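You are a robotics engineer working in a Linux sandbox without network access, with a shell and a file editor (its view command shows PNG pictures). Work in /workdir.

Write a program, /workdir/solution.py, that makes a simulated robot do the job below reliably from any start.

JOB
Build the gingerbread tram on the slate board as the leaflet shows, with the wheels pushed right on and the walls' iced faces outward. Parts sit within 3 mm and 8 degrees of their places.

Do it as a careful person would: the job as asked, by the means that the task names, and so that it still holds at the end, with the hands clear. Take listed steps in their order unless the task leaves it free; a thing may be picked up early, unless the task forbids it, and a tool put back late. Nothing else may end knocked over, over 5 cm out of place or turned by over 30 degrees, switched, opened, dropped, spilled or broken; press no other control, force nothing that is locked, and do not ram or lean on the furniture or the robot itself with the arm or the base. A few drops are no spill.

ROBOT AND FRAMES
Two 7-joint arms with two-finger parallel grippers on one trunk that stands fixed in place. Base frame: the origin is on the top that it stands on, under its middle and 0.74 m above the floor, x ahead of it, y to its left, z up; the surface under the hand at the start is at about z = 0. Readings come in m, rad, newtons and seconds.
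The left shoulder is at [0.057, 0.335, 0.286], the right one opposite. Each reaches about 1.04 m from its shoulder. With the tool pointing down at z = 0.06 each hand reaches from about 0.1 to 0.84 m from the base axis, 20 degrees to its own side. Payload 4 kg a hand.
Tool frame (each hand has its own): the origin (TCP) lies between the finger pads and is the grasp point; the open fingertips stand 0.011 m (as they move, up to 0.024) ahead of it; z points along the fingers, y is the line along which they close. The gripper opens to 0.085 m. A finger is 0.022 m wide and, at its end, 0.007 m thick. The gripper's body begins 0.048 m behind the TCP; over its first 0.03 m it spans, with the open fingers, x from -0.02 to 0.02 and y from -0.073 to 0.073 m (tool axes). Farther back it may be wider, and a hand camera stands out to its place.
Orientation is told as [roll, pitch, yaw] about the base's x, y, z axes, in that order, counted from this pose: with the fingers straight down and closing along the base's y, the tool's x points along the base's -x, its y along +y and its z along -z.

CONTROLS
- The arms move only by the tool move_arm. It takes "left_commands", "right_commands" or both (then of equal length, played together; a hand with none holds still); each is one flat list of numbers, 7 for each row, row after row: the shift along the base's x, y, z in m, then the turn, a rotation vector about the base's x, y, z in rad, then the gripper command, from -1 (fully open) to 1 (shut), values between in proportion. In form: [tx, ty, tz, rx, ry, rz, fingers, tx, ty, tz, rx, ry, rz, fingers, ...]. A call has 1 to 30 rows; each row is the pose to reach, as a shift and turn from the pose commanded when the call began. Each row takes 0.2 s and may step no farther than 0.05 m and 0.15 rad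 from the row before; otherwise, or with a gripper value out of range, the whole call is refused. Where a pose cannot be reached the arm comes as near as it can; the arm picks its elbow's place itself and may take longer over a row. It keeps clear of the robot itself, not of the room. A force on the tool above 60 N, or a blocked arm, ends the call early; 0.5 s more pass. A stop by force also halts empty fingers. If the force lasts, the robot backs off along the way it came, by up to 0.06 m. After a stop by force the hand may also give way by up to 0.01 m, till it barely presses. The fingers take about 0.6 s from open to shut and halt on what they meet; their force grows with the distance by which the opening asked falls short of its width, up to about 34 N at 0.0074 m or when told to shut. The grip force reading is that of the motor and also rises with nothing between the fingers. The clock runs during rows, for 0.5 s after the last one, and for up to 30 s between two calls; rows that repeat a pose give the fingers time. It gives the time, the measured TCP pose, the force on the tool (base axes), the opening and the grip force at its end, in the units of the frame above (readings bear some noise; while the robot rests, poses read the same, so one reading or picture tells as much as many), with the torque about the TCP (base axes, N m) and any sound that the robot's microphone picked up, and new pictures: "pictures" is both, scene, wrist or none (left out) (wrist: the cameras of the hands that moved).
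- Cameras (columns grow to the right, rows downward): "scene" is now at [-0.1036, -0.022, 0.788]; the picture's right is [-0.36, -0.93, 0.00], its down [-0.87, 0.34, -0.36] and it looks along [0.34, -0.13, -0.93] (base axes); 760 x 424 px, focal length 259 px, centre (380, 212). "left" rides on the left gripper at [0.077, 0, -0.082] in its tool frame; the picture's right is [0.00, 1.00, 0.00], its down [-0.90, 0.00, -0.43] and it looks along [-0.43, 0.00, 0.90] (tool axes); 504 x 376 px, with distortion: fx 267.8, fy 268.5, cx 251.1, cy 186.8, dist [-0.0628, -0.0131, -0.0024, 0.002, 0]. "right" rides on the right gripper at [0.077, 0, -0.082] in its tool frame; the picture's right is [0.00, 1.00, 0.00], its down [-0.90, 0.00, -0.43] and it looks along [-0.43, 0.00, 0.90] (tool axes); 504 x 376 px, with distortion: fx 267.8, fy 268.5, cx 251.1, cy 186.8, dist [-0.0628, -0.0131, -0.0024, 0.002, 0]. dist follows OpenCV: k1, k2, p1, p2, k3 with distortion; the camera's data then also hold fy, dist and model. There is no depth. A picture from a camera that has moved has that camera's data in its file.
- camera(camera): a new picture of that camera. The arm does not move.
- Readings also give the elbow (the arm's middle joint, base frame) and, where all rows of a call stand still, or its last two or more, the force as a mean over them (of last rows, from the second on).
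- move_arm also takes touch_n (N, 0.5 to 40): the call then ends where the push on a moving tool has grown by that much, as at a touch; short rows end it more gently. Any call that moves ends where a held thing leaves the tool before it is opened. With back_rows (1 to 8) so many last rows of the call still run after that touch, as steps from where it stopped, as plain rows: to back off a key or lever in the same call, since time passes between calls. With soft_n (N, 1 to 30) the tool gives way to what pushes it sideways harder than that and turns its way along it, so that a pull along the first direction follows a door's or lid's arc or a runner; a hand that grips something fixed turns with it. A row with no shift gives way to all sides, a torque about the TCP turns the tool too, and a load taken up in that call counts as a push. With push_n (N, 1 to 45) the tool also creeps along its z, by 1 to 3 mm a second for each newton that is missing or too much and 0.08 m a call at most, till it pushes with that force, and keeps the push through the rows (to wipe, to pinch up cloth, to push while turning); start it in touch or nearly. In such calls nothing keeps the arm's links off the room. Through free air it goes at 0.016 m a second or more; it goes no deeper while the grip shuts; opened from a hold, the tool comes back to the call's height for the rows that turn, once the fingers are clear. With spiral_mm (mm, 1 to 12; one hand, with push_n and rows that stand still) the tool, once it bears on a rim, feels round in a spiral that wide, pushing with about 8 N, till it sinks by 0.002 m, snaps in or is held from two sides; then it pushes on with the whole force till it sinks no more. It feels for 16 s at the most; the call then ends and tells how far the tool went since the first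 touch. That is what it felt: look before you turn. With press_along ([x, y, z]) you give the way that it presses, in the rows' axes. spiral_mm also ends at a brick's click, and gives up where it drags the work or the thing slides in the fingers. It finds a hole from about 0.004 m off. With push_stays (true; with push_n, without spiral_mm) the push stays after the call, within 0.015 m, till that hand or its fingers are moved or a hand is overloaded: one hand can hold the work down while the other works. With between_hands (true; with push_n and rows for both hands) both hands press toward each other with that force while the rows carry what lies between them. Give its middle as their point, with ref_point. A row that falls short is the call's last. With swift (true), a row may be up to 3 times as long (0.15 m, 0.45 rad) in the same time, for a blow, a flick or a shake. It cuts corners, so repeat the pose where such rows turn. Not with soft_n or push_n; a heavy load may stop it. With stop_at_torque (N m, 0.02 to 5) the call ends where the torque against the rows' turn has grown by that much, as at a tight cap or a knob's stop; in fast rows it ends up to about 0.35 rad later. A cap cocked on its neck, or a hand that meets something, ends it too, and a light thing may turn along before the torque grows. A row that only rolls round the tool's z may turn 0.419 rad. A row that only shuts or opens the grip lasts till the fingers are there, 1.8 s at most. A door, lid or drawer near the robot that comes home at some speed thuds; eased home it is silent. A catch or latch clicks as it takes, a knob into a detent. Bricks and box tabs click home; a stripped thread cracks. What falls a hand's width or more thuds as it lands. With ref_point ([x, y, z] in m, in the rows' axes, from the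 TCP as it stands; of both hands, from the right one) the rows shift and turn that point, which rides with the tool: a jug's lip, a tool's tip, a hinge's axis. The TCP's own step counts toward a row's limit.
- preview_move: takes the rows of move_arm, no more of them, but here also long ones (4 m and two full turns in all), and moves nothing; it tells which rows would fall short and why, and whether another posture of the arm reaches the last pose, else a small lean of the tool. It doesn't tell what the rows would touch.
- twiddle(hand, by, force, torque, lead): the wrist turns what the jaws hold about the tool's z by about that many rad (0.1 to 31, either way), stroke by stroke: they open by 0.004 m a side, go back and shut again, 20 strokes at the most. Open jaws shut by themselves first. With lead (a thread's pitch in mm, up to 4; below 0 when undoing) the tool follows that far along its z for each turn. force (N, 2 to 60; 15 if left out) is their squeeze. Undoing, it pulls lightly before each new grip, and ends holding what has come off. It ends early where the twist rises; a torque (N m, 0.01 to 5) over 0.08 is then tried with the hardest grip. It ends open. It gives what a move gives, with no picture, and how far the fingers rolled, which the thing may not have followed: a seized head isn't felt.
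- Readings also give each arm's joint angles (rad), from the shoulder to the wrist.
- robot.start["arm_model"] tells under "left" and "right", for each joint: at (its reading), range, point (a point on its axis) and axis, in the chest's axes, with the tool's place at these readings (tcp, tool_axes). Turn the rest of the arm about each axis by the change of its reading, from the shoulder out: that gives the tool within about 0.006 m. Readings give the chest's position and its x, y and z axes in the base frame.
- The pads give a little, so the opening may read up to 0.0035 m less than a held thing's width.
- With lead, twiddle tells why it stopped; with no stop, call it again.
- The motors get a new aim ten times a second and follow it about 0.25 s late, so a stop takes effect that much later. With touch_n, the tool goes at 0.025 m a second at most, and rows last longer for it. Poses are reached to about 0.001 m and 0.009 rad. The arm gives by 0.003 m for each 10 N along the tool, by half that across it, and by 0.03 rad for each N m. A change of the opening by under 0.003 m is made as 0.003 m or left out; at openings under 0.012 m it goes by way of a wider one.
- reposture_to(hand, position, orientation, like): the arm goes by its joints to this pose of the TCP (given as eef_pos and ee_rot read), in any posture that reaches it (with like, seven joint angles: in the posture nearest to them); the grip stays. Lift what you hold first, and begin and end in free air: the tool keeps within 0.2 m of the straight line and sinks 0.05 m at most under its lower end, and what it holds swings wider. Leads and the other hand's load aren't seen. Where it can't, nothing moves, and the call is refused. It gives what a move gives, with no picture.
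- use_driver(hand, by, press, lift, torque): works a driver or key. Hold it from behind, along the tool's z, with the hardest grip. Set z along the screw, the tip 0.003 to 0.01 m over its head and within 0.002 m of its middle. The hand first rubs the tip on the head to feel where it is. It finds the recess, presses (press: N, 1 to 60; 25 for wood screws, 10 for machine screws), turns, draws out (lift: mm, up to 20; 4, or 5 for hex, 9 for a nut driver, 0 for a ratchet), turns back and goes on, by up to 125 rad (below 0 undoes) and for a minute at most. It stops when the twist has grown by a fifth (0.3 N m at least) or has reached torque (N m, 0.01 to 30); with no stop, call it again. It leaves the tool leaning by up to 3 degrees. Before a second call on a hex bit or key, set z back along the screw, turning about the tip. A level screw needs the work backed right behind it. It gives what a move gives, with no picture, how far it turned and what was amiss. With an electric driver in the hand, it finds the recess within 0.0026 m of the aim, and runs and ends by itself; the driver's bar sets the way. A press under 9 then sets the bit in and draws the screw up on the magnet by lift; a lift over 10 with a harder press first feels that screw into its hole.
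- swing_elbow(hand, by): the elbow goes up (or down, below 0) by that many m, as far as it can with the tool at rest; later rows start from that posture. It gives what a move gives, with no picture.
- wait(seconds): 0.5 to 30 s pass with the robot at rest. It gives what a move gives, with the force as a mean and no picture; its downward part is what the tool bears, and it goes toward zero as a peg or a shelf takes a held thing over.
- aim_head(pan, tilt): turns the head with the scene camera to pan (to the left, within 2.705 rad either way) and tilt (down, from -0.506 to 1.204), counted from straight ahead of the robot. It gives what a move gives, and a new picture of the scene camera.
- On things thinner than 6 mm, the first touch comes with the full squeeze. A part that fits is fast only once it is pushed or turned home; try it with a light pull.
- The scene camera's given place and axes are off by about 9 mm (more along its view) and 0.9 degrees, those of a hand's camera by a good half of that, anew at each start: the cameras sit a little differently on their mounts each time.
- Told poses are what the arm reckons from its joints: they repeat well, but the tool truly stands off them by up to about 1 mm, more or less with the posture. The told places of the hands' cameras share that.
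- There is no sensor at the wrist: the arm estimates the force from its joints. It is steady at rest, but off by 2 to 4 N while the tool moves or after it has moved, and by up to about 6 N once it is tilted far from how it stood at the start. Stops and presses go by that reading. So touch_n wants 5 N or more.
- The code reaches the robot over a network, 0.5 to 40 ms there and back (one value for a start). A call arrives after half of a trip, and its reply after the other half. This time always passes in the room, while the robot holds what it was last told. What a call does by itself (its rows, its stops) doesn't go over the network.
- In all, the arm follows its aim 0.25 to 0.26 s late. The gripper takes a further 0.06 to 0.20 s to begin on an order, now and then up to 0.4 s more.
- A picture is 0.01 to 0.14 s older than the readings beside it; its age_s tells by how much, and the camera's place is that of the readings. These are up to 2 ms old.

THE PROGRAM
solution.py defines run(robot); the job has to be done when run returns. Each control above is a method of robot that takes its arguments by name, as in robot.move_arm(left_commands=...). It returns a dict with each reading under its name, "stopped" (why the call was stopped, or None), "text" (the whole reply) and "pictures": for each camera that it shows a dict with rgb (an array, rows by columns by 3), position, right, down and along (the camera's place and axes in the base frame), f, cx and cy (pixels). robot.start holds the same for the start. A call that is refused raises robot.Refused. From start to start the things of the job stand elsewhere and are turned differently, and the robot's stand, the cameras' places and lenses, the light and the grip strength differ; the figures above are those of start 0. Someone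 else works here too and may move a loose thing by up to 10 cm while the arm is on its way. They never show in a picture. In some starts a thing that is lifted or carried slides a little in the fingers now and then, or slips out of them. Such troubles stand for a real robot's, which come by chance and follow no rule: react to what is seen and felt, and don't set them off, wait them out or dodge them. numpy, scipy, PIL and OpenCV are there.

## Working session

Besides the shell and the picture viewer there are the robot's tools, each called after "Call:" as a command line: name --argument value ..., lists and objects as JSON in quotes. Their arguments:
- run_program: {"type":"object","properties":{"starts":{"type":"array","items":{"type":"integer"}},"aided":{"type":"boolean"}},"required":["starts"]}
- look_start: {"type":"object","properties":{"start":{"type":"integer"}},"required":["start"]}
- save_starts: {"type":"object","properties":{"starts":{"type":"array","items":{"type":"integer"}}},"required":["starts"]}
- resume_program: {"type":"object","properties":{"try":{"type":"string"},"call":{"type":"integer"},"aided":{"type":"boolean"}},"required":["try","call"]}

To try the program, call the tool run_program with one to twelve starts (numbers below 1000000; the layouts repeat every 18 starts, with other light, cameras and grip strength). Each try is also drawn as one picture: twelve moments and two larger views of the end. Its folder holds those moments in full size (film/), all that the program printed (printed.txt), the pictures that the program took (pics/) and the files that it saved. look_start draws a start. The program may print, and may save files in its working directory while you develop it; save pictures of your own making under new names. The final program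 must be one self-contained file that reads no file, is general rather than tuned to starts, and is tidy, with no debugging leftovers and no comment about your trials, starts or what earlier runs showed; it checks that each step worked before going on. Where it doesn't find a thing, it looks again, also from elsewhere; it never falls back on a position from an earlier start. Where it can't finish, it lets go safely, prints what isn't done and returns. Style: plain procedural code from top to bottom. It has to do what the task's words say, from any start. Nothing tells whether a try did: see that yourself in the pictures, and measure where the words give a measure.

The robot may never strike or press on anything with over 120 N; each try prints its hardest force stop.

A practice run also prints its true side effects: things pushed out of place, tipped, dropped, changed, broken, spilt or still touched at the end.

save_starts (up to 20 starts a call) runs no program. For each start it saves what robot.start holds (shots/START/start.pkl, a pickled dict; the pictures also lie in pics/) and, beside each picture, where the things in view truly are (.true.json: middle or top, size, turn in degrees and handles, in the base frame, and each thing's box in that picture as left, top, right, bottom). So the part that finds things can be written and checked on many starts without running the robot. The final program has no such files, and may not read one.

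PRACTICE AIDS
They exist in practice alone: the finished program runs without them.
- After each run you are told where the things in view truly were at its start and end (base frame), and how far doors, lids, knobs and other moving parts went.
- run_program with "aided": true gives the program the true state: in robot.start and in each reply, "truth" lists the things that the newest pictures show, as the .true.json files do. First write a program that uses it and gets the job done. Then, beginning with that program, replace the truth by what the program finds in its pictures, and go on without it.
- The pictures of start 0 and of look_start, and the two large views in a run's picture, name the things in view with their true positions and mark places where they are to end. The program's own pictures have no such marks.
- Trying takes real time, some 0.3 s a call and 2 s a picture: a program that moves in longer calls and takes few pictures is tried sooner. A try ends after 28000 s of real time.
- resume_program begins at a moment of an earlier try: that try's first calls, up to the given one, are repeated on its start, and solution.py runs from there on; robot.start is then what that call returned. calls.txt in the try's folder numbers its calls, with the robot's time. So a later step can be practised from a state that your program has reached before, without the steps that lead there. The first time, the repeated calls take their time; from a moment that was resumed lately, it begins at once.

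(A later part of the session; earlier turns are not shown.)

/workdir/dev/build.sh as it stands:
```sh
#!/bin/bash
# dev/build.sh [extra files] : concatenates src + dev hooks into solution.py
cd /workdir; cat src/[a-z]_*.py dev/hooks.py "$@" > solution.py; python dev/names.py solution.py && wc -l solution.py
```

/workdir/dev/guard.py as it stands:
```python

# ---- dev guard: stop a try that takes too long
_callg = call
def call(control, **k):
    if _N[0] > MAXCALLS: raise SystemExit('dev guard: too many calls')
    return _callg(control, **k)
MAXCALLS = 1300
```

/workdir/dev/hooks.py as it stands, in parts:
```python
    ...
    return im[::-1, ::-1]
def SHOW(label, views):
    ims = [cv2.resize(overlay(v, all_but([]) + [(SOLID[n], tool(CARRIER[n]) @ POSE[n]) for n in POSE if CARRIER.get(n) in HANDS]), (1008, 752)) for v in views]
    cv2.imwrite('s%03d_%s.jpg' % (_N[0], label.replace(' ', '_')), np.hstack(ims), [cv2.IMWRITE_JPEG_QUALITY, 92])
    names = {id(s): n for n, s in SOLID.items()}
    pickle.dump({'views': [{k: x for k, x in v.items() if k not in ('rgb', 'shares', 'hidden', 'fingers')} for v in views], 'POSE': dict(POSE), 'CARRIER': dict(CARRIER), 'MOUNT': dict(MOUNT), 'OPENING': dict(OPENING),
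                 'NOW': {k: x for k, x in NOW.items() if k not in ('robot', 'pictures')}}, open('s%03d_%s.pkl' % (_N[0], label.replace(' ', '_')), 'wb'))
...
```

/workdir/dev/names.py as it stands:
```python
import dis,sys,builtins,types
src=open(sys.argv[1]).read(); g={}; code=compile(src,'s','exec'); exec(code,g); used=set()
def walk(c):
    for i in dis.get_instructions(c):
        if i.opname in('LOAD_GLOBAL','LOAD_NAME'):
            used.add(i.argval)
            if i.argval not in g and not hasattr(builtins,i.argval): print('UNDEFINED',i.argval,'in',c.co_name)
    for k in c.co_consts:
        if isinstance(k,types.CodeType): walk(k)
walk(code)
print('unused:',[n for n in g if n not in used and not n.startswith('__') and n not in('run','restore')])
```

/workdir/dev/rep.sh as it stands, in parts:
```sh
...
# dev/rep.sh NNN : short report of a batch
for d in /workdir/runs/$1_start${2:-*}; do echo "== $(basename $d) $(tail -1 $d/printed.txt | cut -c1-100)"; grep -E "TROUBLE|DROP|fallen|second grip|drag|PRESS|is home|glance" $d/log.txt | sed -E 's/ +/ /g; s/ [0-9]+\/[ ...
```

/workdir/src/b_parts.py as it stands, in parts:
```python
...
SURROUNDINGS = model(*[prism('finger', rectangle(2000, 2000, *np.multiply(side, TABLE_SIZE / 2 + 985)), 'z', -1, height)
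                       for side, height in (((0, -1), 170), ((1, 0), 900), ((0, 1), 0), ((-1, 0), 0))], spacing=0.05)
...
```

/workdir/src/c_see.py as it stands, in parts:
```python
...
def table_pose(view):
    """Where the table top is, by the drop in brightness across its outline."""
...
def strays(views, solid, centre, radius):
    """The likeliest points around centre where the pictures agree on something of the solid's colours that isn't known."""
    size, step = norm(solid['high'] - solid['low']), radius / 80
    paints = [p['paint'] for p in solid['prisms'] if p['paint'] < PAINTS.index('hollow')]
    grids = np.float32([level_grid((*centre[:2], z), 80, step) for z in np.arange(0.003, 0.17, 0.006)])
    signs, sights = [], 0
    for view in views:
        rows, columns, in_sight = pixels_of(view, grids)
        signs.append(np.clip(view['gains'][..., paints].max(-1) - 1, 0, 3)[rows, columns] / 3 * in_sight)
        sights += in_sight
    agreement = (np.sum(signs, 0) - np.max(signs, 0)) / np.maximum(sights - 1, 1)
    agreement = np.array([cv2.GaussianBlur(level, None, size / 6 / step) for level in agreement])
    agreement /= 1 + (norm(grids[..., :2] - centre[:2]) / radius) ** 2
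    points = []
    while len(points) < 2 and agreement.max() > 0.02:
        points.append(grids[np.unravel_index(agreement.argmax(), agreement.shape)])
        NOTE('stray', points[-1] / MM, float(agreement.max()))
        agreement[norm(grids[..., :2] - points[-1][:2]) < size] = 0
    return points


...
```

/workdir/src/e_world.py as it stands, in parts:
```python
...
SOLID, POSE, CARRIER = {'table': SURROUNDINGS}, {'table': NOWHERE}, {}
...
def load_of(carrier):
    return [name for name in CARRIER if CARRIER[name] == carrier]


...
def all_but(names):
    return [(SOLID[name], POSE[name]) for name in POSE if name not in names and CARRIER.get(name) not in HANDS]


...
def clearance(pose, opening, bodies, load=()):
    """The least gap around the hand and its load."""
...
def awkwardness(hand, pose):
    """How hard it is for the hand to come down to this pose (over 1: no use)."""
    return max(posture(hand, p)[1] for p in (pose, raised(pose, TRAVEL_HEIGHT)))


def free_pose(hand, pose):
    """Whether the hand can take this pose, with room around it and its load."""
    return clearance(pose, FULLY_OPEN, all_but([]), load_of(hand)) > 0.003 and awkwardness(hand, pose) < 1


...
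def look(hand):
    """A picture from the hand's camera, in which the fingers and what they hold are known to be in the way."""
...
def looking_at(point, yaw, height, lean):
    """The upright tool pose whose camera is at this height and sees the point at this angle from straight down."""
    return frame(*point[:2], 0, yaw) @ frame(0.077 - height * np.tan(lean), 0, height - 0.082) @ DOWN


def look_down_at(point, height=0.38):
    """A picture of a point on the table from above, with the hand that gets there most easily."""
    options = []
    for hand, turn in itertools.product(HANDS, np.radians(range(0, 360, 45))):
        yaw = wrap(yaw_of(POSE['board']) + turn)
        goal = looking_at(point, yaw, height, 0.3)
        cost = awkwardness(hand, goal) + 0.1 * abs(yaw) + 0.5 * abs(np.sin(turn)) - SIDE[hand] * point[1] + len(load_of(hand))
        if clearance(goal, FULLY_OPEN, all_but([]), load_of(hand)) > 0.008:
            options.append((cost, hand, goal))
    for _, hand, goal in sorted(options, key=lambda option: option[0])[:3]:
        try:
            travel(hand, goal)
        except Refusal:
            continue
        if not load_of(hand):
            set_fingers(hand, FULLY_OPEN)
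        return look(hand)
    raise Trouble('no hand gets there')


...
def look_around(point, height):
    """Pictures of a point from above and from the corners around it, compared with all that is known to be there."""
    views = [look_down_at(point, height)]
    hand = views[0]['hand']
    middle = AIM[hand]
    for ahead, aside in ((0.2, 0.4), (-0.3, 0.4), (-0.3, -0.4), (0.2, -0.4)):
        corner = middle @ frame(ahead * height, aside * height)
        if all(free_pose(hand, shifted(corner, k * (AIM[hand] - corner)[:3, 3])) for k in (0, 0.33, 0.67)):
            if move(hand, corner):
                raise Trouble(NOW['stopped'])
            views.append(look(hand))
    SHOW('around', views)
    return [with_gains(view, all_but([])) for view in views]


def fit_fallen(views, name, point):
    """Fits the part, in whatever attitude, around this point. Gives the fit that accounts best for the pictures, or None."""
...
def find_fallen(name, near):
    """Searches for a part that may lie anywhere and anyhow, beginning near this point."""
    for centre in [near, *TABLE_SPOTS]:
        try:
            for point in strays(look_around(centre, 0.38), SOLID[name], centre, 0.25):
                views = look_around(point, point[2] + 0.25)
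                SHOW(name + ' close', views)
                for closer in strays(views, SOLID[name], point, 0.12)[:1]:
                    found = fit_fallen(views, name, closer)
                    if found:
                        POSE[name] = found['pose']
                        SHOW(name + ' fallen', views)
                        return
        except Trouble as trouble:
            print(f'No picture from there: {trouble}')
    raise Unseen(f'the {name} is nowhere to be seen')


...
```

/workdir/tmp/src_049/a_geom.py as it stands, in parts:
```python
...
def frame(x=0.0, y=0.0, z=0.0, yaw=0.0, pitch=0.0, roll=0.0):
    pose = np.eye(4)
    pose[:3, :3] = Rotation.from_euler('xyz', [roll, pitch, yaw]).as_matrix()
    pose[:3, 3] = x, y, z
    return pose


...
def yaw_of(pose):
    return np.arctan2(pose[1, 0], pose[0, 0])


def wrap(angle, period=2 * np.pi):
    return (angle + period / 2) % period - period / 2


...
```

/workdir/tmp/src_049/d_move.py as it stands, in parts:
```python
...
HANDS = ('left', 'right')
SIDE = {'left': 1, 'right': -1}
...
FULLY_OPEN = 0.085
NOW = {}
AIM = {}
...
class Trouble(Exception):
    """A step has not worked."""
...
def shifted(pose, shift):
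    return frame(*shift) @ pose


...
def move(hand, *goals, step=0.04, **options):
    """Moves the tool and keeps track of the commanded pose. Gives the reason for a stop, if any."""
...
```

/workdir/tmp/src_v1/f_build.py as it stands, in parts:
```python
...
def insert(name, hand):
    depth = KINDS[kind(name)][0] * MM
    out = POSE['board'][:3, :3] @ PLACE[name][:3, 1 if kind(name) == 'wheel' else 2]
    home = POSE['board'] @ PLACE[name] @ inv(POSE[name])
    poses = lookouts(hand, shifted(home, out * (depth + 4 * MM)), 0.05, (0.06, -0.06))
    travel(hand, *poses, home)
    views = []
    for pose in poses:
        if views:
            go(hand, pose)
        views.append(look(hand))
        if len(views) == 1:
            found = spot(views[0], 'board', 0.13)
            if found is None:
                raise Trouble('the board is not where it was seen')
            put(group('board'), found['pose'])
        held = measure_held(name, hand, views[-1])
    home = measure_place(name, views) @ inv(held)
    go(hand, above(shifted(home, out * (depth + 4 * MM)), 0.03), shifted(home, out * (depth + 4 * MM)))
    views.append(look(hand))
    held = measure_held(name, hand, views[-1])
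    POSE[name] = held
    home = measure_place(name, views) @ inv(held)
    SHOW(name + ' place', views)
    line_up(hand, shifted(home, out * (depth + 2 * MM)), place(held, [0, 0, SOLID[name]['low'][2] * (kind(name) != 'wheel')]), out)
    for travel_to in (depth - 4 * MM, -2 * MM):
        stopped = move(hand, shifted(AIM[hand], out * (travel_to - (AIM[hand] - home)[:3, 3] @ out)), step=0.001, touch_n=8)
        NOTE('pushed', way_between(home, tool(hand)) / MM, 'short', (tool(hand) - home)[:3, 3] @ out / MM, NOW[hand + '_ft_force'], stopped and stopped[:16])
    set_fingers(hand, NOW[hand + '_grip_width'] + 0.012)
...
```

```bash
cd /workdir; python - <<'E'
def sub(f,a,b):
    s=open(f).read(); assert s.count(a)==1,(f,a,s.count(a)); open(f,'w').write(s.replace(a,b))
f='src/e_world.py'
sub(f,"""    for hand, turn in itertools.product(HANDS, np.radians(range(0, 360, 45))):
        yaw = wrap(yaw_of(POSE['board']) + turn)
        goal = looking_at(point, yaw, height, 0.3)
        cost = awkwardness(hand, goal) + 0.1 * abs(yaw) + 0.5 * abs(np.sin(turn)) - SIDE[hand] * point[1] + len(load_of(hand))
        if clearance(goal, FULLY_OPEN, all_but([]), load_of(hand)) > 0.008:
            options.append((cost, hand, goal))
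    for _, hand, goal in sorted(options, key=lambda option: option[0])[:3]:
""","""    for hand, turn, lean in itertools.product(HANDS, np.radians(range(0, 360, 45)), (0.3, 0.55)):
        yaw = wrap(yaw_of(POSE['board']) + turn)
        goal = looking_at(point, yaw, height, lean)
        cost = 0.1 * abs(yaw) + 0.5 * abs(np.sin(turn)) + 4 * lean - SIDE[hand] * point[1] + len(load_of(hand))
        if clearance(goal, FULLY_OPEN, all_but([]), load_of(hand)) > 0.008:
            options.append((cost + awkwardness(hand, goal), hand, goal))
    for _, hand, goal in sorted(options, key=lambda option: option[0])[:4]:
""")
sub(f,"""    views = [look_down_at(point, height)]
    hand = views[0]['hand']
    middle = AIM[hand]
    for ahead, aside in ((0.2, 0.4), (-0.3, 0.4), (-0.3, -0.4), (0.2, -0.4)):
        corner = middle @ frame(ahead * height, aside * height)
        if all(free_pose(hand, shifted(corner, k * (AIM[hand] - corner)[:3, 3])) for k in (0, 0.33, 0.67)):
            if move(hand, corner):
                raise Trouble(NOW['stopped'])
            views.append(look(hand))
    SHOW('around', views)
""","""    views = []
    try:
        views.append(look_down_at(point, height))
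        hand = views[0]['hand']
        middle = AIM[hand]
        for ahead, aside in ((0.2, 0.4), (-0.3, 0.4), (-0.3, -0.4), (0.2, -0.4)):
            corner = middle @ frame(ahead * height, aside * height)
            if all(free_pose(hand, shifted(corner, k * (AIM[hand] - corner)[:3, 3])) for k in (0, 0.33, 0.67)):
                if move(hand, corner):
                    raise Trouble(NOW['stopped'])
                views.append(look(hand))
    except Trouble as trouble:
        print(f'No picture from there: {trouble}')
    SHOW('around', views)
""")
sub(f,"""        try:
            for point in strays(look_around(centre, 0.38), SOLID[name], centre, 0.25):
                views = look_around(point, point[2] + 0.25)
                SHOW(name + ' close', views)
                for closer in strays(views, SOLID[name], point, 0.12)[:1]:
                    found = fit_fallen(views, name, closer)
                    if found:
                        POSE[name] = found['pose']
                        SHOW(name + ' fallen', views)
                        return
        except Trouble as trouble:
            print(f'No picture from there: {trouble}')
""","""        for point in strays(look_around(centre, 0.38), SOLID[name], centre, 0.25):
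            views = look_around(point, point[2] + 0.25)
            SHOW(name + ' close', views)
            for closer in strays(views, SOLID[name], point, 0.12)[:1]:
                found = fit_fallen(views, name, closer)
                if found:
                    POSE[name] = found['pose']
                    SHOW(name + ' fallen', views)
                    return
""")
sub('src/c_see.py',"    signs, sights = [], 0\n","    signs, sights = [np.zeros(grids.shape[:-1])], 0\n")
sub('dev/hooks.py',"def SHOW(label, views):\n","def SHOW(label, views):\n    if not views: return\n")
E
dev/build.sh dev/guard.py; for s in 132 135 136 137 139 140 141 142; do echo "== $s"; grep -hE "DROP [a-r]|DROP si|left the tool;|slipped" runs/049_start$s/log.txt | sed -E 's/ +/ /g; s/board.*//' | cut -c1-100; done
```

```text
unused: []
1916 solution.py
== 132
[204 472/663] DROP floor move_arm [376.4 -34.6 135.9] 
[487 1166/1818] DROP side wall 1 move_arm [ 393.4 -276.7 90.9] 
[639 1508/2319] DROP sign 1 move_arm [ 42.8 137.1 125.9] 
[870 2025/2855] DROP pantograph move_arm [166.1 311.2 66.5] 
== 135
[276 620/894] DROP floor move_arm [331.4 -36.1 88.3] 
[536 1190/1733] DROP sign 2 reposture_to [ 251. -105.5 270.1] 
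== 136
[388 892/1308] DROP roof move_arm [ 339. -191.3 211.4] 
[559 1239/1906] DROP pantograph move_arm [ 391.1 -168.9 195.3] 
[573 1259/1952] TROUBLE pantograph stopped in row 3 (left hand): the held thing left the tool; the c
== 137
[236 549/927] DROP floor reposture_to [148.5 -85.8 269.9] 
[520 1136/1747] DROP sign 1 reposture_to [347.4 30.7 270.3] 
[612 1362/2079] DROP sign 2 move_arm [242. 119.3 211.8] 
[690 1574/2325] DROP pantograph reposture_to [277.3 215.8 269.8] 
[747 1685/2433] TROUBLE pantograph the pantograph has slipped out of the fingers
== 139
[429 949/1304] TROUBLE roof stopped in row 5 (left hand): the held thing left the tool; the commande
[472 1042/1484] DROP roof move_arm [ 489.7 -125.5 55.5] 
[616 1331/1962] DROP pantograph move_arm [341.3 294.3 157.4] 
== 140
[180 486/1166] TROUBLE wheel 2 stopped in row 6 (right hand): the held thing left the tool; the comm
[234 616/1396] TROUBLE wheel 2 stopped (right hand): the held thing left the tool; the commanded pos
[383 899/1800] DROP floor reposture_to [135.4 -70.2 270.2] 
[494 1118/2095] DROP end wall 2 move_arm [313.5 35.2 177.4] 
[568 1255/2233] DROP side wall 1 move_arm [188.2 102.1 233. ] 
[692 1511/2499] DROP side wall 2 move_arm [ 455.8 -219.8 128.9] 
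[929 1992/2942] DROP pantograph move_arm [296.8 105.5 225.3] 
== 141
[196 445/632] DROP floor move_arm [ 183.7 -136.5 269.8] 
[371 822/1097] DROP side wall 2 reposture_to [ 388.2 -174.2 270.3] 
[448 987/1397] TROUBLE roof stopped (right hand): the held thing left the tool; the commanded pose i
[597 1300/1926] DROP pantograph reposture_to [298.5 226.6 269.4] 
== 142
[245 654/867] TROUBLE wheel 3 stopped (right hand): the held thing left the tool; the commanded pose
[602 1502/2276] DROP floor move_arm [434.4 124.7 202. ] 
[776 1816/2579] DROP side wall 2 move_arm [ 527. -148.9 269.9] 
[854 1980/2732] DROP roof reposture_to [ 382.3 -226.7 270.6] 
[930 2117/2855] DROP sign 1 move_arm [246.1 121.5 49.5] 
```

```bash
cd /workdir
dev/build.sh dev/guard.py dev/x7.py
```

```text
unused: []
1958 solution.py
```

Call:
run_program --starts '[144,145,146,147,148,149,150,151,152,153,154,155]'

```text
start 144: the program ran to its end; ended at 1662 s after 787 calls; force stops 0; side effects: none; picture: runs/050_start144/film.png
truly, at the start (base frame, m): slate board middle [0.375, -0.054, 0.03], turned -84.0 degrees; chocolate wheel middle [0.173, 0.218, 0.02], turned -123.0 degrees; chocolate wheel middle [0.215, 0.191, 0.02], turned -123.0 degrees; chocolate wheel middle [0.135, 0.16, 0.02], turned -123.0 degrees; chocolate wheel middle [0.177, 0.132, 0.02], turned -123.0 degrees; gingerbread floor middle [0.234, -0.25, 0.012], turned -170.0 degrees; gingerbread end wall middle [0.393, 0.294, 0.053], turned -87.0 degrees; gingerbread end wall middle [0.399, 0.174, 0.053], turned -87.0 degrees; gingerbread side wall middle [0.481, -0.315, 0.036], turned -107.0 degrees; gingerbread side wall middle [0.53, -0.33, 0.036], turned -107.0 degrees; gingerbread roof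 middle [0.384, -0.282, 0.01], turned -88.0 degrees; marzipan sign middle [0.468, 0.118, 0.009], turned 36.0 degrees; marzipan sign middle [0.231, -0.061, 0.009], turned -65.0 degrees; chocolate pantograph middle [0.316, 0.2, 0.033], turned -107.0 degrees; biscuit holder middle [0.396, 0.234, 0.011], turned -87.0 degrees; biscuit holder middle [0.316, 0.2, 0.01], turned -107.0 degrees
truly, at the end (base frame, m): slate board middle [0.376, -0.054, 0.03], turned -84.0 degrees; gingerbread floor middle [0.376, -0.054, 0.058], turned -84.0 degrees; gingerbread end wall middle [0.368, 0.015, 0.087], turned -174.0 degrees; gingerbread end wall middle [0.384, -0.124, 0.087], turned 6.0 degrees; gingerbread side wall middle [0.353, -0.057, 0.086], turned -84.0 degrees; gingerbread side wall middle [0.398, -0.052, 0.086], turned 96.0 degrees; gingerbread roof middle [0.376, -0.055, 0.126], turned -84.0 degrees; marzipan sign middle [0.384, -0.124, 0.131], turned -174.0 degrees; marzipan sign middle [0.369, 0.015, 0.131], turned -174.0 degrees; chocolate pantograph middle [0.376, -0.055, 0.148], turned 96.0 degrees
Trouble with the wheel 3: the held thing left the tool (harness)
Trouble with the floor: the held thing left the tool (harness)
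Trouble with the floor: the floor was hemmed in
Trouble with the end wall 1: the held thing left the tool (harness)
Trouble with the end wall 2: the held thing left the tool (harness)
Trouble with the side wall 2: the held thing left the tool (harness)
Trouble with the sign 1: the sign 1 has been moved
Trouble with the sign 1: the sign 1 has been moved
Trouble with the sign 1: the held thing left the tool (harness)
The tram is built.

start 145: the program ran to its end; ended at 1182 s after 547 calls; force stops 0; side effects: none; picture: runs/050_start145/film.png
truly, at the start (base frame, m): slate board middle [0.379, 0.061, 0.03], turned -88.0 degrees; chocolate wheel middle [0.177, 0.246, 0.02], turned -103.0 degrees; chocolate wheel middle [0.226, 0.235, 0.02], turned -103.0 degrees; chocolate wheel middle [0.161, 0.178, 0.02], turned -103.0 degrees; chocolate wheel middle [0.21, 0.167, 0.02], turned -103.0 degrees; gingerbread floor middle [0.11, -0.084, 0.012], turned -80.0 degrees; gingerbread end wall middle [0.428, 0.363, 0.053], turned -104.0 degrees; gingerbread end wall middle [0.399, 0.246, 0.053], turned -104.0 degrees; gingerbread side wall middle [0.463, -0.245, 0.036], turned -77.0 degrees; gingerbread side wall middle [0.514, -0.233, 0.036], turned -77.0 degrees; gingerbread roof middle [0.31, -0.245, 0.01], turned -155.0 degrees; marzipan sign middle [0.277, -0.003, 0.009], turned -68.0 degrees; marzipan sign middle [0.197, 0.087, 0.009], turned -179.0 degrees; chocolate pantograph middle [0.232, 0.364, 0.033], turned -115.0 degrees; biscuit holder middle [0.414, 0.305, 0.011], turned -104.0 degrees; biscuit holder middle [0.232, 0.364, 0.01], turned -115.0 degrees
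truly, at the end (base frame, m): slate board middle [0.379, 0.061, 0.03], turned -88.0 degrees; chocolate wheel middle [0.359, 0.092, 0.03], turned 92.0 degrees; chocolate wheel middle [0.361, 0.028, 0.03], turned -88.0 degrees; gingerbread floor middle [0.379, 0.06, 0.058], turned 92.0 degrees; gingerbread end wall middle [0.377, 0.13, 0.087], turned -179.0 degrees; gingerbread end wall middle [0.382, -0.01, 0.087], turned 2.0 degrees; gingerbread side wall middle [0.356, 0.06, 0.086], turned -88.0 degrees; gingerbread side wall middle [0.466, 0.068, 0.01], turned 92.0 degrees; gingerbread roof middle [0.31, -0.245, 0.01], turned -155.0 degrees; marzipan sign middle [0.277, -0.003, 0.009], turned -68.0 degrees; marzipan sign middle [0.197, 0.087, 0.009], turned -179.0 degrees; chocolate pantograph middle [0.232, 0.364, 0.033], turned -115.0 degrees; biscuit holder middle [0.232, 0.364, 0.01], turned -115.0 degrees
Trouble with the side wall 2: the held thing left the tool (harness)
Trouble with the side wall 2: the side wall 2 was hemmed in
Trouble with the side wall 2: the side wall 2 was hemmed in
Trouble with the side wall 2: the side wall 2 was hemmed in
Trouble with the side wall 2: the side wall 2 was hemmed in
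Trouble with the side wall 2: the side wall 2 was hemmed in
Trouble with the side wall 2: the side wall 2 was hemmed in
Stopping: the side wall 2 could not be set in
Not done: side wall 2, roof, sign 1, sign 2, pantograph

start 146: the program ran to its end; ended at 1352 s after 620 calls; force stops 0; side effects: none; picture: runs/050_start146/film.png
truly, at the start (base frame, m): slate board middle [0.391, -0.077, 0.03], turned 132.0 degrees; chocolate wheel middle [0.23, 0.17, 0.02], turned -72.0 degrees; chocolate wheel middle [0.278, 0.185, 0.02], turned -72.0 degrees; chocolate wheel middle [0.251, 0.103, 0.02], turned -72.0 degrees; chocolate wheel middle [0.299, 0.118, 0.02], turned -72.0 degrees; gingerbread floor middle [0.192, -0.284, 0.012], turned -101.0 degrees; gingerbread end wall middle [0.409, 0.276, 0.053], turned -97.0 degrees; gingerbread end wall middle [0.394, 0.156, 0.053], turned -97.0 degrees; gingerbread side wall middle [0.482, -0.358, 0.036], turned -75.0 degrees; gingerbread side wall middle [0.533, -0.345, 0.036], turned -75.0 degrees; gingerbread roof middle [0.37, -0.445, 0.01], turned -90.0 degrees; marzipan sign middle [0.502, 0.097, 0.009], turned 126.0 degrees; marzipan sign middle [0.147, -0.024, 0.009], turned 49.0 degrees; chocolate pantograph middle [0.25, 0.34, 0.033], turned -53.0 degrees; biscuit holder middle [0.401, 0.216, 0.011], turned -97.0 degrees; leaflet middle [0.657, 0.027, 0.133], turned -82.0 degrees
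truly, at the end (base frame, m): slate board middle [0.39, -0.077, 0.03], turned 132.0 degrees; chocolate wheel middle [0.355, -0.066, 0.03], turned -48.0 degrees; chocolate wheel middle [0.397, -0.114, 0.03], turned 132.0 degrees; gingerbread floor middle [0.391, -0.077, 0.058], turned 131.0 degrees; gingerbread end wall middle [0.345, -0.025, 0.087], turned -138.0 degrees; gingerbread end wall middle [0.437, -0.13, 0.087], turned 42.0 degrees; gingerbread side wall middle [0.373, -0.093, 0.086], turned -48.0 degrees; gingerbread side wall middle [0.408, -0.062, 0.086], turned 132.0 degrees; gingerbread roof middle [0.391, -0.077, 0.126], turned 132.0 degrees; marzipan sign middle [0.438, -0.13, 0.131], turned 41.0 degrees; marzipan sign middle [0.345, -0.025, 0.131], turned -138.0 degrees; chocolate pantograph middle [0.392, -0.077, 0.149], turned -49.0 degrees; toothpick cup middle [0.26, 0.845, 0.031], turned -90.0 degrees; biscuit holder middle [0.25, 0.339, 0.01], turned -53.0 degrees
Trouble with the end wall 2: the held thing left the tool (harness)
Trouble with the roof: the held thing left the tool (harness)
Trouble with the pantograph: the held thing left the tool (harness)
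The tram is built.

start 147: the program ran to its end; ended at 1595 s after 753 calls; force stops 0; side effects: none; picture: runs/050_start147/film.png
truly, at the start (base frame, m): slate board middle [0.273, -0.032, 0.03], turned -113.0 degrees; chocolate wheel middle [0.235, 0.229, 0.02], turned -96.0 degrees; chocolate wheel middle [0.285, 0.223, 0.02], turned -96.0 degrees; chocolate wheel middle [0.228, 0.159, 0.02], turned -96.0 degrees; chocolate wheel middle [0.278, 0.154, 0.02], turned -96.0 degrees; gingerbread floor middle [0.447, -0.064, 0.012], turned -100.0 degrees; gingerbread end wall middle [0.414, 0.345, 0.053], turned -110.0 degrees; gingerbread end wall middle [0.372, 0.232, 0.053], turned -110.0 degrees; gingerbread side wall middle [0.379, -0.328, 0.036], turned -94.0 degrees; gingerbread side wall middle [0.431, -0.331, 0.036], turned -94.0 degrees; gingerbread roof middle [0.222, -0.314, 0.01], turned -176.0 degrees; marzipan sign middle [0.133, 0.125, 0.009], turned -136.0 degrees; marzipan sign middle [0.069, -0.121, 0.009], turned -48.0 degrees; chocolate pantograph middle [0.151, 0.237, 0.033], turned -89.0 degrees; leaflet middle [0.629, -0.08, 0.133], turned -84.0 degrees; biscuit holder middle [0.393, 0.288, 0.011], turned -110.0 degrees
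truly, at the end (base frame, m): slate board middle [0.273, -0.032, 0.03], turned -113.0 degrees; chocolate wheel middle [0.243, -0.054, 0.03], turned -113.0 degrees; gingerbread floor middle [0.273, -0.032, 0.058], turned 67.0 degrees; gingerbread end wall middle [0.3, 0.033, 0.087], turned 157.0 degrees; gingerbread end wall middle [0.246, -0.096, 0.087], turned -23.0 degrees; gingerbread side wall middle [0.252, -0.022, 0.086], turned -113.0 degrees; gingerbread side wall middle [0.295, -0.041, 0.086], turned 67.0 degrees; gingerbread roof middle [0.273, -0.031, 0.126], turned -113.0 degrees; marzipan sign middle [0.3, 0.033, 0.131], turned 157.0 degrees; marzipan sign middle [0.246, -0.096, 0.131], turned -23.0 degrees; chocolate pantograph middle [0.273, -0.031, 0.149], turned 67.0 degrees
Trouble with the wheel 1: the held thing left the tool (harness)
Trouble with the floor: the held thing left the tool (harness)
Trouble with the end wall 2: the held thing left the tool (harness)
Trouble with the sign 1: the held thing left the tool (harness)
Trouble with the sign 2: stopped (left hand): the held thing left the tool; the commanded pose is now the measured one
The tram is built.

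start 148: the program crashed; ended at 179 s after 55 calls; force stops 0; side effects: none; picture: runs/050_start148/film.png
truly, at the start (base frame, m): slate board middle [0.379, 0.029, 0.03], turned -86.0 degrees; chocolate wheel middle [0.281, 0.298, 0.02], turned -113.0 degrees; chocolate wheel middle [0.327, 0.279, 0.02], turned -113.0 degrees; chocolate wheel middle [0.254, 0.233, 0.02], turned -113.0 degrees; chocolate wheel middle [0.3, 0.214, 0.02], turned -113.0 degrees; gingerbread floor middle [0.177, -0.216, 0.012], turned 11.0 degrees; gingerbread end wall middle [0.43, 0.378, 0.053], turned -104.0 degrees; gingerbread end wall middle [0.401, 0.262, 0.053], turned -104.0 degrees; gingerbread side wall middle [0.418, -0.246, 0.036], turned -87.0 degrees; gingerbread side wall middle [0.47, -0.243, 0.036], turned -87.0 degrees; gingerbread roof middle [0.345, -0.241, 0.01], turned -95.0 degrees; marzipan sign middle [0.199, 0.158, 0.009], turned 90.0 degrees; marzipan sign middle [0.214, 0.101, 0.009], turned -117.0 degrees; chocolate pantograph middle [0.214, 0.406, 0.033], turned -108.0 degrees; biscuit holder middle [0.415, 0.32, 0.011], turned -104.0 degrees; biscuit holder middle [0.291, 0.256, 0.006], turned -113.0 degrees
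truly, at the end (base frame, m): slate board middle [0.379, 0.029, 0.03], turned -86.0 degrees; chocolate wheel middle [0.281, 0.298, 0.02], turned -113.0 degrees; chocolate wheel middle [0.327, 0.279, 0.02], turned -113.0 degrees; chocolate wheel middle [0.254, 0.233, 0.02], turned -113.0 degrees; chocolate wheel middle [0.3, 0.214, 0.02], turned -113.0 degrees; gingerbread floor middle [0.177, -0.216, 0.012], turned 11.0 degrees; gingerbread end wall middle [0.43, 0.378, 0.053], turned -104.0 degrees; gingerbread end wall middle [0.401, 0.262, 0.053], turned -104.0 degrees; gingerbread side wall middle [0.418, -0.246, 0.036], turned -87.0 degrees; gingerbread side wall middle [0.47, -0.243, 0.036], turned -87.0 degrees; gingerbread roof middle [0.345, -0.241, 0.01], turned -95.0 degrees; marzipan sign middle [0.199, 0.158, 0.009], turned 90.0 degrees; marzipan sign middle [0.214, 0.101, 0.009], turned -117.0 degrees; chocolate pantograph middle [0.214, 0.406, 0.033], turned -108.0 degrees; biscuit holder middle [0.415, 0.32, 0.011], turned -104.0 degrees; biscuit holder middle [0.291, 0.256, 0.006], turned -113.0 degrees
Traceback (most recent call last):
  File "solution.py", line 1949, in run
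    _run7(robot)
    ~~~~~^^^^^^^
  File "solution.py", line 1856, in run
    survey()
    ~~~~~~^^
  File "solution.py", line 1155, in survey
    find(name, seen)
    ~~~~^^^^^^^^^^^^
  File "solution.py", line 1045, in find
    fits = [spot(view, names, guess @ turn, 0.05) for turn in (np.eye(4), HALF_TURN)[:1 + two_faced]]
            ~~~~^^^^^^^^^^^^^^^^^^^^^^^^^^^^^^^^^
  File "solution.py", line 986, in spot
    for _, pose in search(rest, moved(as_rigid(names), attitude), last[:2, 3], radius, np.radians(range(-90, 90, 10)))[:4]:
                   ~~~~~~^^^^^^^^^^^^^^^^^^^^^^^^^^^^^^^^^^^^^^^^^^^^^^^^^^^^^^^^^^^^^^^^^^^^^^^^^^^^^^^^^^^^^^^^^^^^^
  File "solution.py", line 467, in search
    main = max(masks, key=lambda k: masks[k].sum() * (k > 0))
ValueError: max() iterable argument is empty

start 149: the program ran to its end; ended at 1459 s after 661 calls; force stops 0; side effects: none; picture: runs/050_start149/film.png
truly, at the start (base frame, m): slate board middle [0.352, -0.162, 0.03], turned 9.0 degrees; chocolate wheel middle [0.211, 0.14, 0.02], turned -90.0 degrees; chocolate wheel middle [0.261, 0.141, 0.02], turned -90.0 degrees; chocolate wheel middle [0.211, 0.07, 0.02], turned -90.0 degrees; chocolate wheel middle [0.261, 0.071, 0.02], turned -90.0 degrees; gingerbread floor middle [0.091, -0.177, 0.012], turned -100.0 degrees; gingerbread end wall middle [0.406, 0.187, 0.053], turned -93.0 degrees; gingerbread end wall middle [0.4, 0.067, 0.053], turned -93.0 degrees; gingerbread side wall middle [0.506, -0.384, 0.036], turned -90.0 degrees; gingerbread side wall middle [0.558, -0.383, 0.036], turned -90.0 degrees; gingerbread roof middle [0.334, -0.403, 0.01], turned -107.0 degrees; marzipan sign middle [0.2, 0.256, 0.009], turned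 -141.0 degrees; marzipan sign middle [0.479, 0.024, 0.009], turned 79.0 degrees; chocolate pantograph middle [0.323, 0.124, 0.033], turned -97.0 degrees; biscuit holder middle [0.532, -0.383, 0.01], turned -90.0 degrees; biscuit holder middle [0.403, 0.127, 0.011], turned -93.0 degrees
truly, at the end (base frame, m): slate board middle [0.352, -0.162, 0.03], turned 9.0 degrees; chocolate wheel middle [0.387, -0.176, 0.031], turned -171.0 degrees; chocolate wheel middle [0.324, -0.186, 0.031], turned 9.0 degrees; gingerbread floor middle [0.352, -0.162, 0.058], turned -171.0 degrees; gingerbread end wall middle [0.422, -0.151, 0.087], turned 99.0 degrees; gingerbread end wall middle [0.283, -0.173, 0.087], turned -81.0 degrees; gingerbread side wall middle [0.349, -0.139, 0.086], turned -171.0 degrees; gingerbread side wall middle [0.357, -0.184, 0.086], turned 9.0 degrees; gingerbread roof middle [0.352, -0.162, 0.126], turned 9.0 degrees; marzipan sign middle [0.422, -0.151, 0.131], turned -80.0 degrees; marzipan sign middle [0.284, -0.173, 0.131], turned 99.0 degrees; chocolate pantograph middle [0.352, -0.163, 0.149], turned -171.0 degrees
Trouble with the end wall 2: the held thing left the tool (harness)
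Trouble with the sign 1: the held thing left the tool (harness)
Trouble with the pantograph: the held thing left the tool (harness)
The tram is built.

start 150: the program ran to its end; ended at 2074 s after 960 calls; force stops 0; side effects: none; picture: runs/050_start150/film.png
truly, at the start (base frame, m): slate board middle [0.29, -0.032, 0.03], turned -92.0 degrees; chocolate wheel middle [0.145, 0.211, 0.02], turned -80.0 degrees; chocolate wheel middle [0.194, 0.219, 0.02], turned -80.0 degrees; chocolate wheel middle [0.157, 0.142, 0.02], turned -80.0 degrees; chocolate wheel middle [0.206, 0.15, 0.02], turned -80.0 degrees; gingerbread floor middle [0.107, -0.106, 0.012], turned 8.0 degrees; gingerbread end wall middle [0.291, 0.352, 0.053], turned -86.0 degrees; gingerbread end wall middle [0.3, 0.232, 0.053], turned -86.0 degrees; gingerbread side wall middle [0.391, -0.275, 0.036], turned -84.0 degrees; gingerbread side wall middle [0.443, -0.27, 0.036], turned -84.0 degrees; gingerbread roof middle [0.269, -0.285, 0.01], turned -97.0 degrees; marzipan sign middle [0.04, 0.142, 0.009], turned -149.0 degrees; marzipan sign middle [0.319, 0.142, 0.009], turned 72.0 degrees; chocolate pantograph middle [0.162, 0.317, 0.033], turned -66.0 degrees; leaflet middle [0.49, 0.087, 0.133], turned -94.0 degrees; biscuit holder middle [0.295, 0.292, 0.011], turned -86.0 degrees
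truly, at the end (base frame, m): slate board middle [0.288, -0.032, 0.03], turned -92.0 degrees; chocolate wheel middle [0.269, 0.001, 0.03], turned 88.0 degrees; chocolate wheel middle [0.267, -0.063, 0.03], turned 88.0 degrees; gingerbread floor middle [0.288, -0.032, 0.058], turned -92.0 degrees; gingerbread end wall middle [0.291, 0.037, 0.087], turned 178.0 degrees; gingerbread end wall middle [0.286, -0.102, 0.087], turned -2.0 degrees; gingerbread side wall middle [0.265, -0.032, 0.086], turned -92.0 degrees; gingerbread side wall middle [0.312, -0.033, 0.086], turned 88.0 degrees; gingerbread roof middle [0.289, -0.033, 0.126], turned -92.0 degrees; marzipan sign middle [0.291, 0.037, 0.131], turned 178.0 degrees; marzipan sign middle [0.287, -0.102, 0.131], turned 178.0 degrees; chocolate pantograph middle [0.427, 0.126, 0.019], turned -86.0 degrees
Trouble with the wheel 4: the held thing left the tool (harness)
Trouble with the floor: stopped in row 4 (left hand): the held thing left the tool; the commanded pose is now the measured one
Trouble with the floor: the held thing left the tool (harness)
Trouble with the end wall 1: the held thing left the tool (harness)
Trouble with the side wall 2: the held thing left the tool (harness)
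Trouble with the roof: the roof has been moved
Trouble with the roof: the roof has been moved
Trouble with the roof: the held thing left the tool (harness)
Trouble with the pantograph: the held thing left the tool (harness)
Trouble with the pantograph: the pantograph is nowhere to be seen
Trouble with the pantograph: the pantograph is nowhere to be seen
Stopping: the pantograph could not be set in
Not done: pantograph

start 151: the program ran to its end; ended at 2550 s after 1148 calls; force stops 0; side effects: tram bow broken; picture: runs/050_start151/film.png
truly, at the start (base frame, m): slate board middle [0.283, 0.033, 0.03], turned 1.0 degrees; chocolate wheel middle [0.187, 0.314, 0.02], turned -70.0 degrees; chocolate wheel middle [0.234, 0.331, 0.02], turned -70.0 degrees; chocolate wheel middle [0.211, 0.248, 0.02], turned -70.0 degrees; chocolate wheel middle [0.258, 0.265, 0.02], turned -70.0 degrees; gingerbread floor middle [0.057, -0.154, 0.012], turned 84.0 degrees; gingerbread end wall middle [0.365, 0.354, 0.053], turned -102.0 degrees; gingerbread end wall middle [0.34, 0.236, 0.053], turned -102.0 degrees; gingerbread side wall middle [0.305, -0.157, 0.036], turned -92.0 degrees; gingerbread side wall middle [0.357, -0.159, 0.036], turned -92.0 degrees; gingerbread roof middle [0.254, -0.364, 0.01], turned -24.0 degrees; marzipan sign middle [0.202, 0.152, 0.009], turned -143.0 degrees; marzipan sign middle [0.056, 0.086, 0.009], turned 92.0 degrees; chocolate pantograph middle [0.315, 0.453, 0.033], turned -64.0 degrees; biscuit holder middle [0.331, -0.158, 0.01], turned -92.0 degrees; leaflet middle [0.652, 0.11, 0.133], turned -93.0 degrees
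truly, at the end (base frame, m): slate board middle [0.283, 0.033, 0.03], turned 1.0 degrees; chocolate wheel middle [0.315, 0.054, 0.03], turned 1.0 degrees; chocolate wheel middle [0.315, 0.014, 0.031], turned 1.0 degrees; gingerbread floor middle [0.284, 0.034, 0.058], turned -180.0 degrees; gingerbread end wall middle [0.214, 0.034, 0.087], turned -90.0 degrees; gingerbread end wall middle [0.354, 0.034, 0.087], turned 90.0 degrees; gingerbread side wall middle [0.284, 0.057, 0.086], turned -180.0 degrees; gingerbread side wall middle [0.284, 0.011, 0.086], turned 0.0 degrees; gingerbread roof middle [0.285, 0.034, 0.126], turned 180.0 degrees; marzipan sign middle [0.355, 0.033, 0.131], turned 90.0 degrees; marzipan sign middle [0.215, 0.034, 0.131], turned 90.0 degrees; chocolate pantograph middle [0.283, 0.116, 0.01], turned 1.0 degrees; biscuit holder middle [0.316, 0.453, 0.01], turned -64.0 degrees
Trouble with the wheel 3: the held thing left the tool (harness)
Trouble with the wheel 4: the right arm cannot get there
Trouble with the wheel 4: the right arm cannot get there
Trouble with the wheel 4: the right arm cannot get there
Trouble with the wheel 4: stopped (right hand): the held thing left the tool; the commanded pose is now the measured one
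Trouble with the wheel 4: the held thing left the tool (harness)
Trouble with the end wall 1: the end wall 1 has its iced face the other way
Trouble with the end wall 2: the end wall 2 has its iced face the other way
Trouble with the end wall 2: the held thing left the tool (harness)
Trouble with the roof: the held thing left the tool (harness)
Trouble with the roof: the roof and its place are not both to be seen
Trouble with the roof: the roof and its place are not both to be seen
Trouble with the pantograph: the held thing left the tool (harness)
Trouble with the pantograph: the pantograph does not sit in its place
Trouble with the pantograph: the fingers have missed the pantograph
Trouble with the pantograph: the fingers have missed the pantograph
Trouble with the pantograph: the pantograph is not as expected
Trouble with the pantograph: the pantograph was hemmed in
Trouble with the pantograph: the fingers have missed the pantograph
Stopping: the pantograph could not be set in
Not done: pantograph

start 152: the program ran to its end; ended at 1570 s after 722 calls; force stops 0; side effects: none; picture: runs/050_start152/film.png
truly, at the start (base frame, m): slate board middle [0.397, 0.04, 0.03], turned -113.0 degrees; chocolate wheel middle [0.144, 0.268, 0.02], turned -84.0 degrees; chocolate wheel middle [0.194, 0.273, 0.02], turned -84.0 degrees; chocolate wheel middle [0.152, 0.198, 0.02], turned -84.0 degrees; chocolate wheel middle [0.201, 0.204, 0.02], turned -84.0 degrees; gingerbread floor middle [0.356, -0.278, 0.012], turned 101.0 degrees; gingerbread end wall middle [0.422, 0.403, 0.053], turned -86.0 degrees; gingerbread end wall middle [0.431, 0.283, 0.053], turned -86.0 degrees; gingerbread side wall middle [0.467, -0.27, 0.036], turned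 -78.0 degrees; gingerbread side wall middle [0.518, -0.259, 0.036], turned -78.0 degrees; gingerbread roof middle [0.14, -0.112, 0.01], turned -70.0 degrees; marzipan sign middle [0.241, 0.093, 0.009], turned -123.0 degrees; marzipan sign middle [0.369, -0.144, 0.009], turned -28.0 degrees; chocolate pantograph middle [0.179, 0.428, 0.033], turned -98.0 degrees; biscuit holder middle [0.427, 0.343, 0.011], turned -86.0 degrees; leaflet middle [0.675, 0.152, 0.133], turned -89.0 degrees
truly, at the end (base frame, m): slate board middle [0.396, 0.041, 0.03], turned -114.0 degrees; chocolate wheel middle [0.427, 0.062, 0.03], turned 66.0 degrees; chocolate wheel middle [0.401, 0.004, 0.03], turned -114.0 degrees; gingerbread floor middle [0.395, 0.041, 0.058], turned -113.0 degrees; gingerbread end wall middle [0.423, 0.105, 0.087], turned 157.0 degrees; gingerbread end wall middle [0.368, -0.024, 0.087], turned -23.0 degrees; gingerbread side wall middle [0.374, 0.049, 0.086], turned -113.0 degrees; gingerbread side wall middle [0.416, 0.031, 0.086], turned 67.0 degrees; gingerbread roof middle [0.396, 0.04, 0.126], turned 67.0 degrees; marzipan sign middle [0.424, 0.104, 0.131], turned -23.0 degrees; marzipan sign middle [0.368, -0.024, 0.131], turned -23.0 degrees; chocolate pantograph middle [0.396, 0.039, 0.149], turned 67.0 degrees; biscuit holder middle [0.179, 0.428, 0.01], turned -98.0 degrees
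Trouble with the wheel 4: the held thing left the tool (harness)
Trouble with the side wall 1: the held thing left the tool (harness)
Trouble with the sign 1: the held thing left the tool (harness)
Trouble with the pantograph: the held thing left the tool (harness)
The tram is built.

start 153: the program ran to its end; ended at 1798 s after 831 calls; force stops 0; side effects: none; picture: runs/050_start153/film.png
truly, at the start (base frame, m): slate board middle [0.332, -0.037, 0.03], turned -102.0 degrees; chocolate wheel middle [0.256, 0.208, 0.02], turned -90.0 degrees; chocolate wheel middle [0.306, 0.208, 0.02], turned -90.0 degrees; chocolate wheel middle [0.256, 0.138, 0.02], turned -90.0 degrees; chocolate wheel middle [0.306, 0.138, 0.02], turned -90.0 degrees; gingerbread floor middle [0.089, -0.163, 0.012], turned -10.0 degrees; gingerbread end wall middle [0.434, 0.273, 0.053], turned -67.0 degrees; gingerbread end wall middle [0.481, 0.163, 0.053], turned -67.0 degrees; gingerbread side wall middle [0.482, -0.283, 0.036], turned -106.0 degrees; gingerbread side wall middle [0.532, -0.298, 0.036], turned -106.0 degrees; gingerbread roof middle [0.264, -0.433, 0.01], turned 25.0 degrees; marzipan sign middle [0.454, 0.059, 0.009], turned -164.0 degrees; marzipan sign middle [0.347, -0.207, 0.009], turned -15.0 degrees; chocolate pantograph middle [0.345, 0.303, 0.033], turned -84.0 degrees; biscuit holder middle [0.458, 0.218, 0.011], turned -67.0 degrees; biscuit holder middle [0.281, 0.173, 0.006], turned -90.0 degrees
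truly, at the end (base frame, m): slate board middle [0.332, -0.037, 0.03], turned -102.0 degrees; gingerbread floor middle [0.332, -0.037, 0.058], turned 78.0 degrees; gingerbread end wall middle [0.346, 0.031, 0.087], turned 169.0 degrees; gingerbread end wall middle [0.318, -0.106, 0.087], turned -11.0 degrees; gingerbread side wall middle [0.309, -0.032, 0.086], turned -102.0 degrees; gingerbread side wall middle [0.354, -0.042, 0.086], turned 79.0 degrees; gingerbread roof middle [0.332, -0.038, 0.126], turned -102.0 degrees; marzipan sign middle [0.318, -0.106, 0.131], turned 169.0 degrees; marzipan sign middle [0.346, 0.031, 0.131], turned 168.0 degrees; chocolate pantograph middle [0.332, -0.038, 0.149], turned -102.0 degrees
Trouble with the wheel 2: the held thing left the tool (harness)
Trouble with the wheel 4: the held thing left the tool (harness)
Trouble with the floor: the held thing left the tool (harness)
Trouble with the end wall 1: the held thing left the tool (harness)
Trouble with the roof: the held thing left the tool (harness)
Trouble with the pantograph: the held thing left the tool (harness)
The tram is built.

start 154: the program ran to its end; ended at 1473 s after 674 calls; force stops 0; side effects: none; picture: runs/050_start154/film.png
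truly, at the start (base frame, m): slate board middle [0.39, -0.17, 0.03], turned -67.0 degrees; chocolate wheel middle [0.151, 0.072, 0.02], turned -89.0 degrees; chocolate wheel middle [0.201, 0.073, 0.02], turned -89.0 degrees; chocolate wheel middle [0.152, 0.002, 0.02], turned -89.0 degrees; chocolate wheel middle [0.202, 0.003, 0.02], turned -89.0 degrees; gingerbread floor middle [0.201, -0.522, 0.012], turned 142.0 degrees; gingerbread end wall middle [0.414, 0.201, 0.053], turned -82.0 degrees; gingerbread end wall middle [0.432, 0.082, 0.053], turned -82.0 degrees; gingerbread side wall middle [0.47, -0.414, 0.036], turned -93.0 degrees; gingerbread side wall middle [0.521, -0.417, 0.036], turned -93.0 degrees; gingerbread roof middle [0.321, -0.387, 0.01], turned 178.0 degrees; marzipan sign middle [0.113, -0.26, 0.009], turned -36.0 degrees; marzipan sign middle [0.094, -0.044, 0.009], turned -57.0 degrees; chocolate pantograph middle [0.305, 0.213, 0.033], turned -99.0 degrees; biscuit holder middle [0.496, -0.416, 0.01], turned -93.0 degrees; biscuit holder middle [0.423, 0.142, 0.011], turned -82.0 degrees
truly, at the end (base frame, m): slate board middle [0.39, -0.17, 0.03], turned -67.0 degrees; chocolate wheel middle [0.359, -0.148, 0.03], turned 113.0 degrees; chocolate wheel middle [0.384, -0.207, 0.03], turned 113.0 degrees; gingerbread floor middle [0.39, -0.17, 0.058], turned -67.0 degrees; gingerbread end wall middle [0.363, -0.106, 0.087], turned -157.0 degrees; gingerbread end wall middle [0.417, -0.235, 0.087], turned 23.0 degrees; gingerbread side wall middle [0.369, -0.179, 0.086], turned -67.0 degrees; gingerbread side wall middle [0.412, -0.161, 0.086], turned 113.0 degrees; gingerbread roof middle [0.39, -0.171, 0.126], turned -67.0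 degrees; marzipan sign middle [0.363, -0.106, 0.131], turned 23.0 degrees; marzipan sign middle [0.417, -0.235, 0.131], turned -157.0 degrees; chocolate pantograph middle [0.39, -0.171, 0.149], turned 113.0 degrees
Trouble with the wheel 1: the held thing left the tool (harness)
Trouble with the wheel 3: the held thing left the tool (harness)
Trouble with the pantograph: the held thing left the tool (harness)
The tram is built.

start 155: the program ran to its end; ended at 2357 s after 1153 calls; force stops 0; side effects: none; picture: runs/050_start155/film.png
truly, at the start (base frame, m): slate board middle [0.341, 0.058, 0.03], turned -164.0 degrees; chocolate wheel middle [0.162, 0.277, 0.02], turned -67.0 degrees; chocolate wheel middle [0.208, 0.296, 0.02], turned -67.0 degrees; chocolate wheel middle [0.189, 0.212, 0.02], turned -67.0 degrees; chocolate wheel middle [0.235, 0.231, 0.02], turned -67.0 degrees; gingerbread floor middle [0.089, -0.165, 0.012], turned 144.0 degrees; gingerbread end wall middle [0.359, 0.331, 0.053], turned -73.0 degrees; gingerbread end wall middle [0.393, 0.216, 0.053], turned -73.0 degrees; gingerbread side wall middle [0.385, -0.187, 0.036], turned -101.0 degrees; gingerbread side wall middle [0.436, -0.197, 0.036], turned -101.0 degrees; gingerbread roof middle [0.271, -0.208, 0.01], turned -80.0 degrees; marzipan sign middle [0.175, 0.105, 0.009], turned 21.0 degrees; marzipan sign middle [0.137, -0.05, 0.009], turned 171.0 degrees; chocolate pantograph middle [0.183, 0.386, 0.033], turned -119.0 degrees; biscuit holder middle [0.411, -0.192, 0.01], turned -101.0 degrees; biscuit holder middle [0.376, 0.273, 0.011], turned -73.0 degrees
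truly, at the end (base frame, m): slate board middle [0.341, 0.058, 0.03], turned -164.0 degrees; chocolate wheel middle [0.377, 0.048, 0.03], turned 16.0 degrees; chocolate wheel middle [0.305, 0.068, 0.03], turned 16.0 degrees; chocolate wheel middle [0.316, 0.031, 0.03], turned -164.0 degrees; gingerbread floor middle [0.341, 0.058, 0.058], turned 16.0 degrees; gingerbread end wall middle [0.409, 0.078, 0.087], turned 106.0 degrees; gingerbread end wall middle [0.274, 0.039, 0.087], turned -74.0 degrees; gingerbread side wall middle [0.335, 0.081, 0.086], turned -163.0 degrees; gingerbread side wall middle [0.348, 0.037, 0.086], turned 17.0 degrees; gingerbread roof middle [0.342, 0.059, 0.126], turned 17.0 degrees; marzipan sign middle [0.409, 0.079, 0.131], turned -74.0 degrees; marzipan sign middle [0.275, 0.039, 0.131], turned -74.0 degrees; chocolate pantograph middle [0.342, 0.059, 0.149], turned -163.0 degrees; biscuit holder middle [0.183, 0.386, 0.01], turned -119.0 degrees
Trouble with the end wall 2: the held thing left the tool (harness)
Trouble with the roof: the held thing left the tool (harness)
Trouble with the roof: the roof does not go in
Trouble with the roof: the roof does not go in
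Trouble with the roof: the roof was hemmed in
Trouble with the roof: the roof does not go in
Trouble with the roof: the roof does not go in
Trouble with the sign 2: the sign 2 has been moved
Trouble with the sign 2: the sign 2 has been moved
Trouble with the sign 2: the held thing left the tool (harness)
No handing over there: the left arm cannot get there
The tram is built.
```

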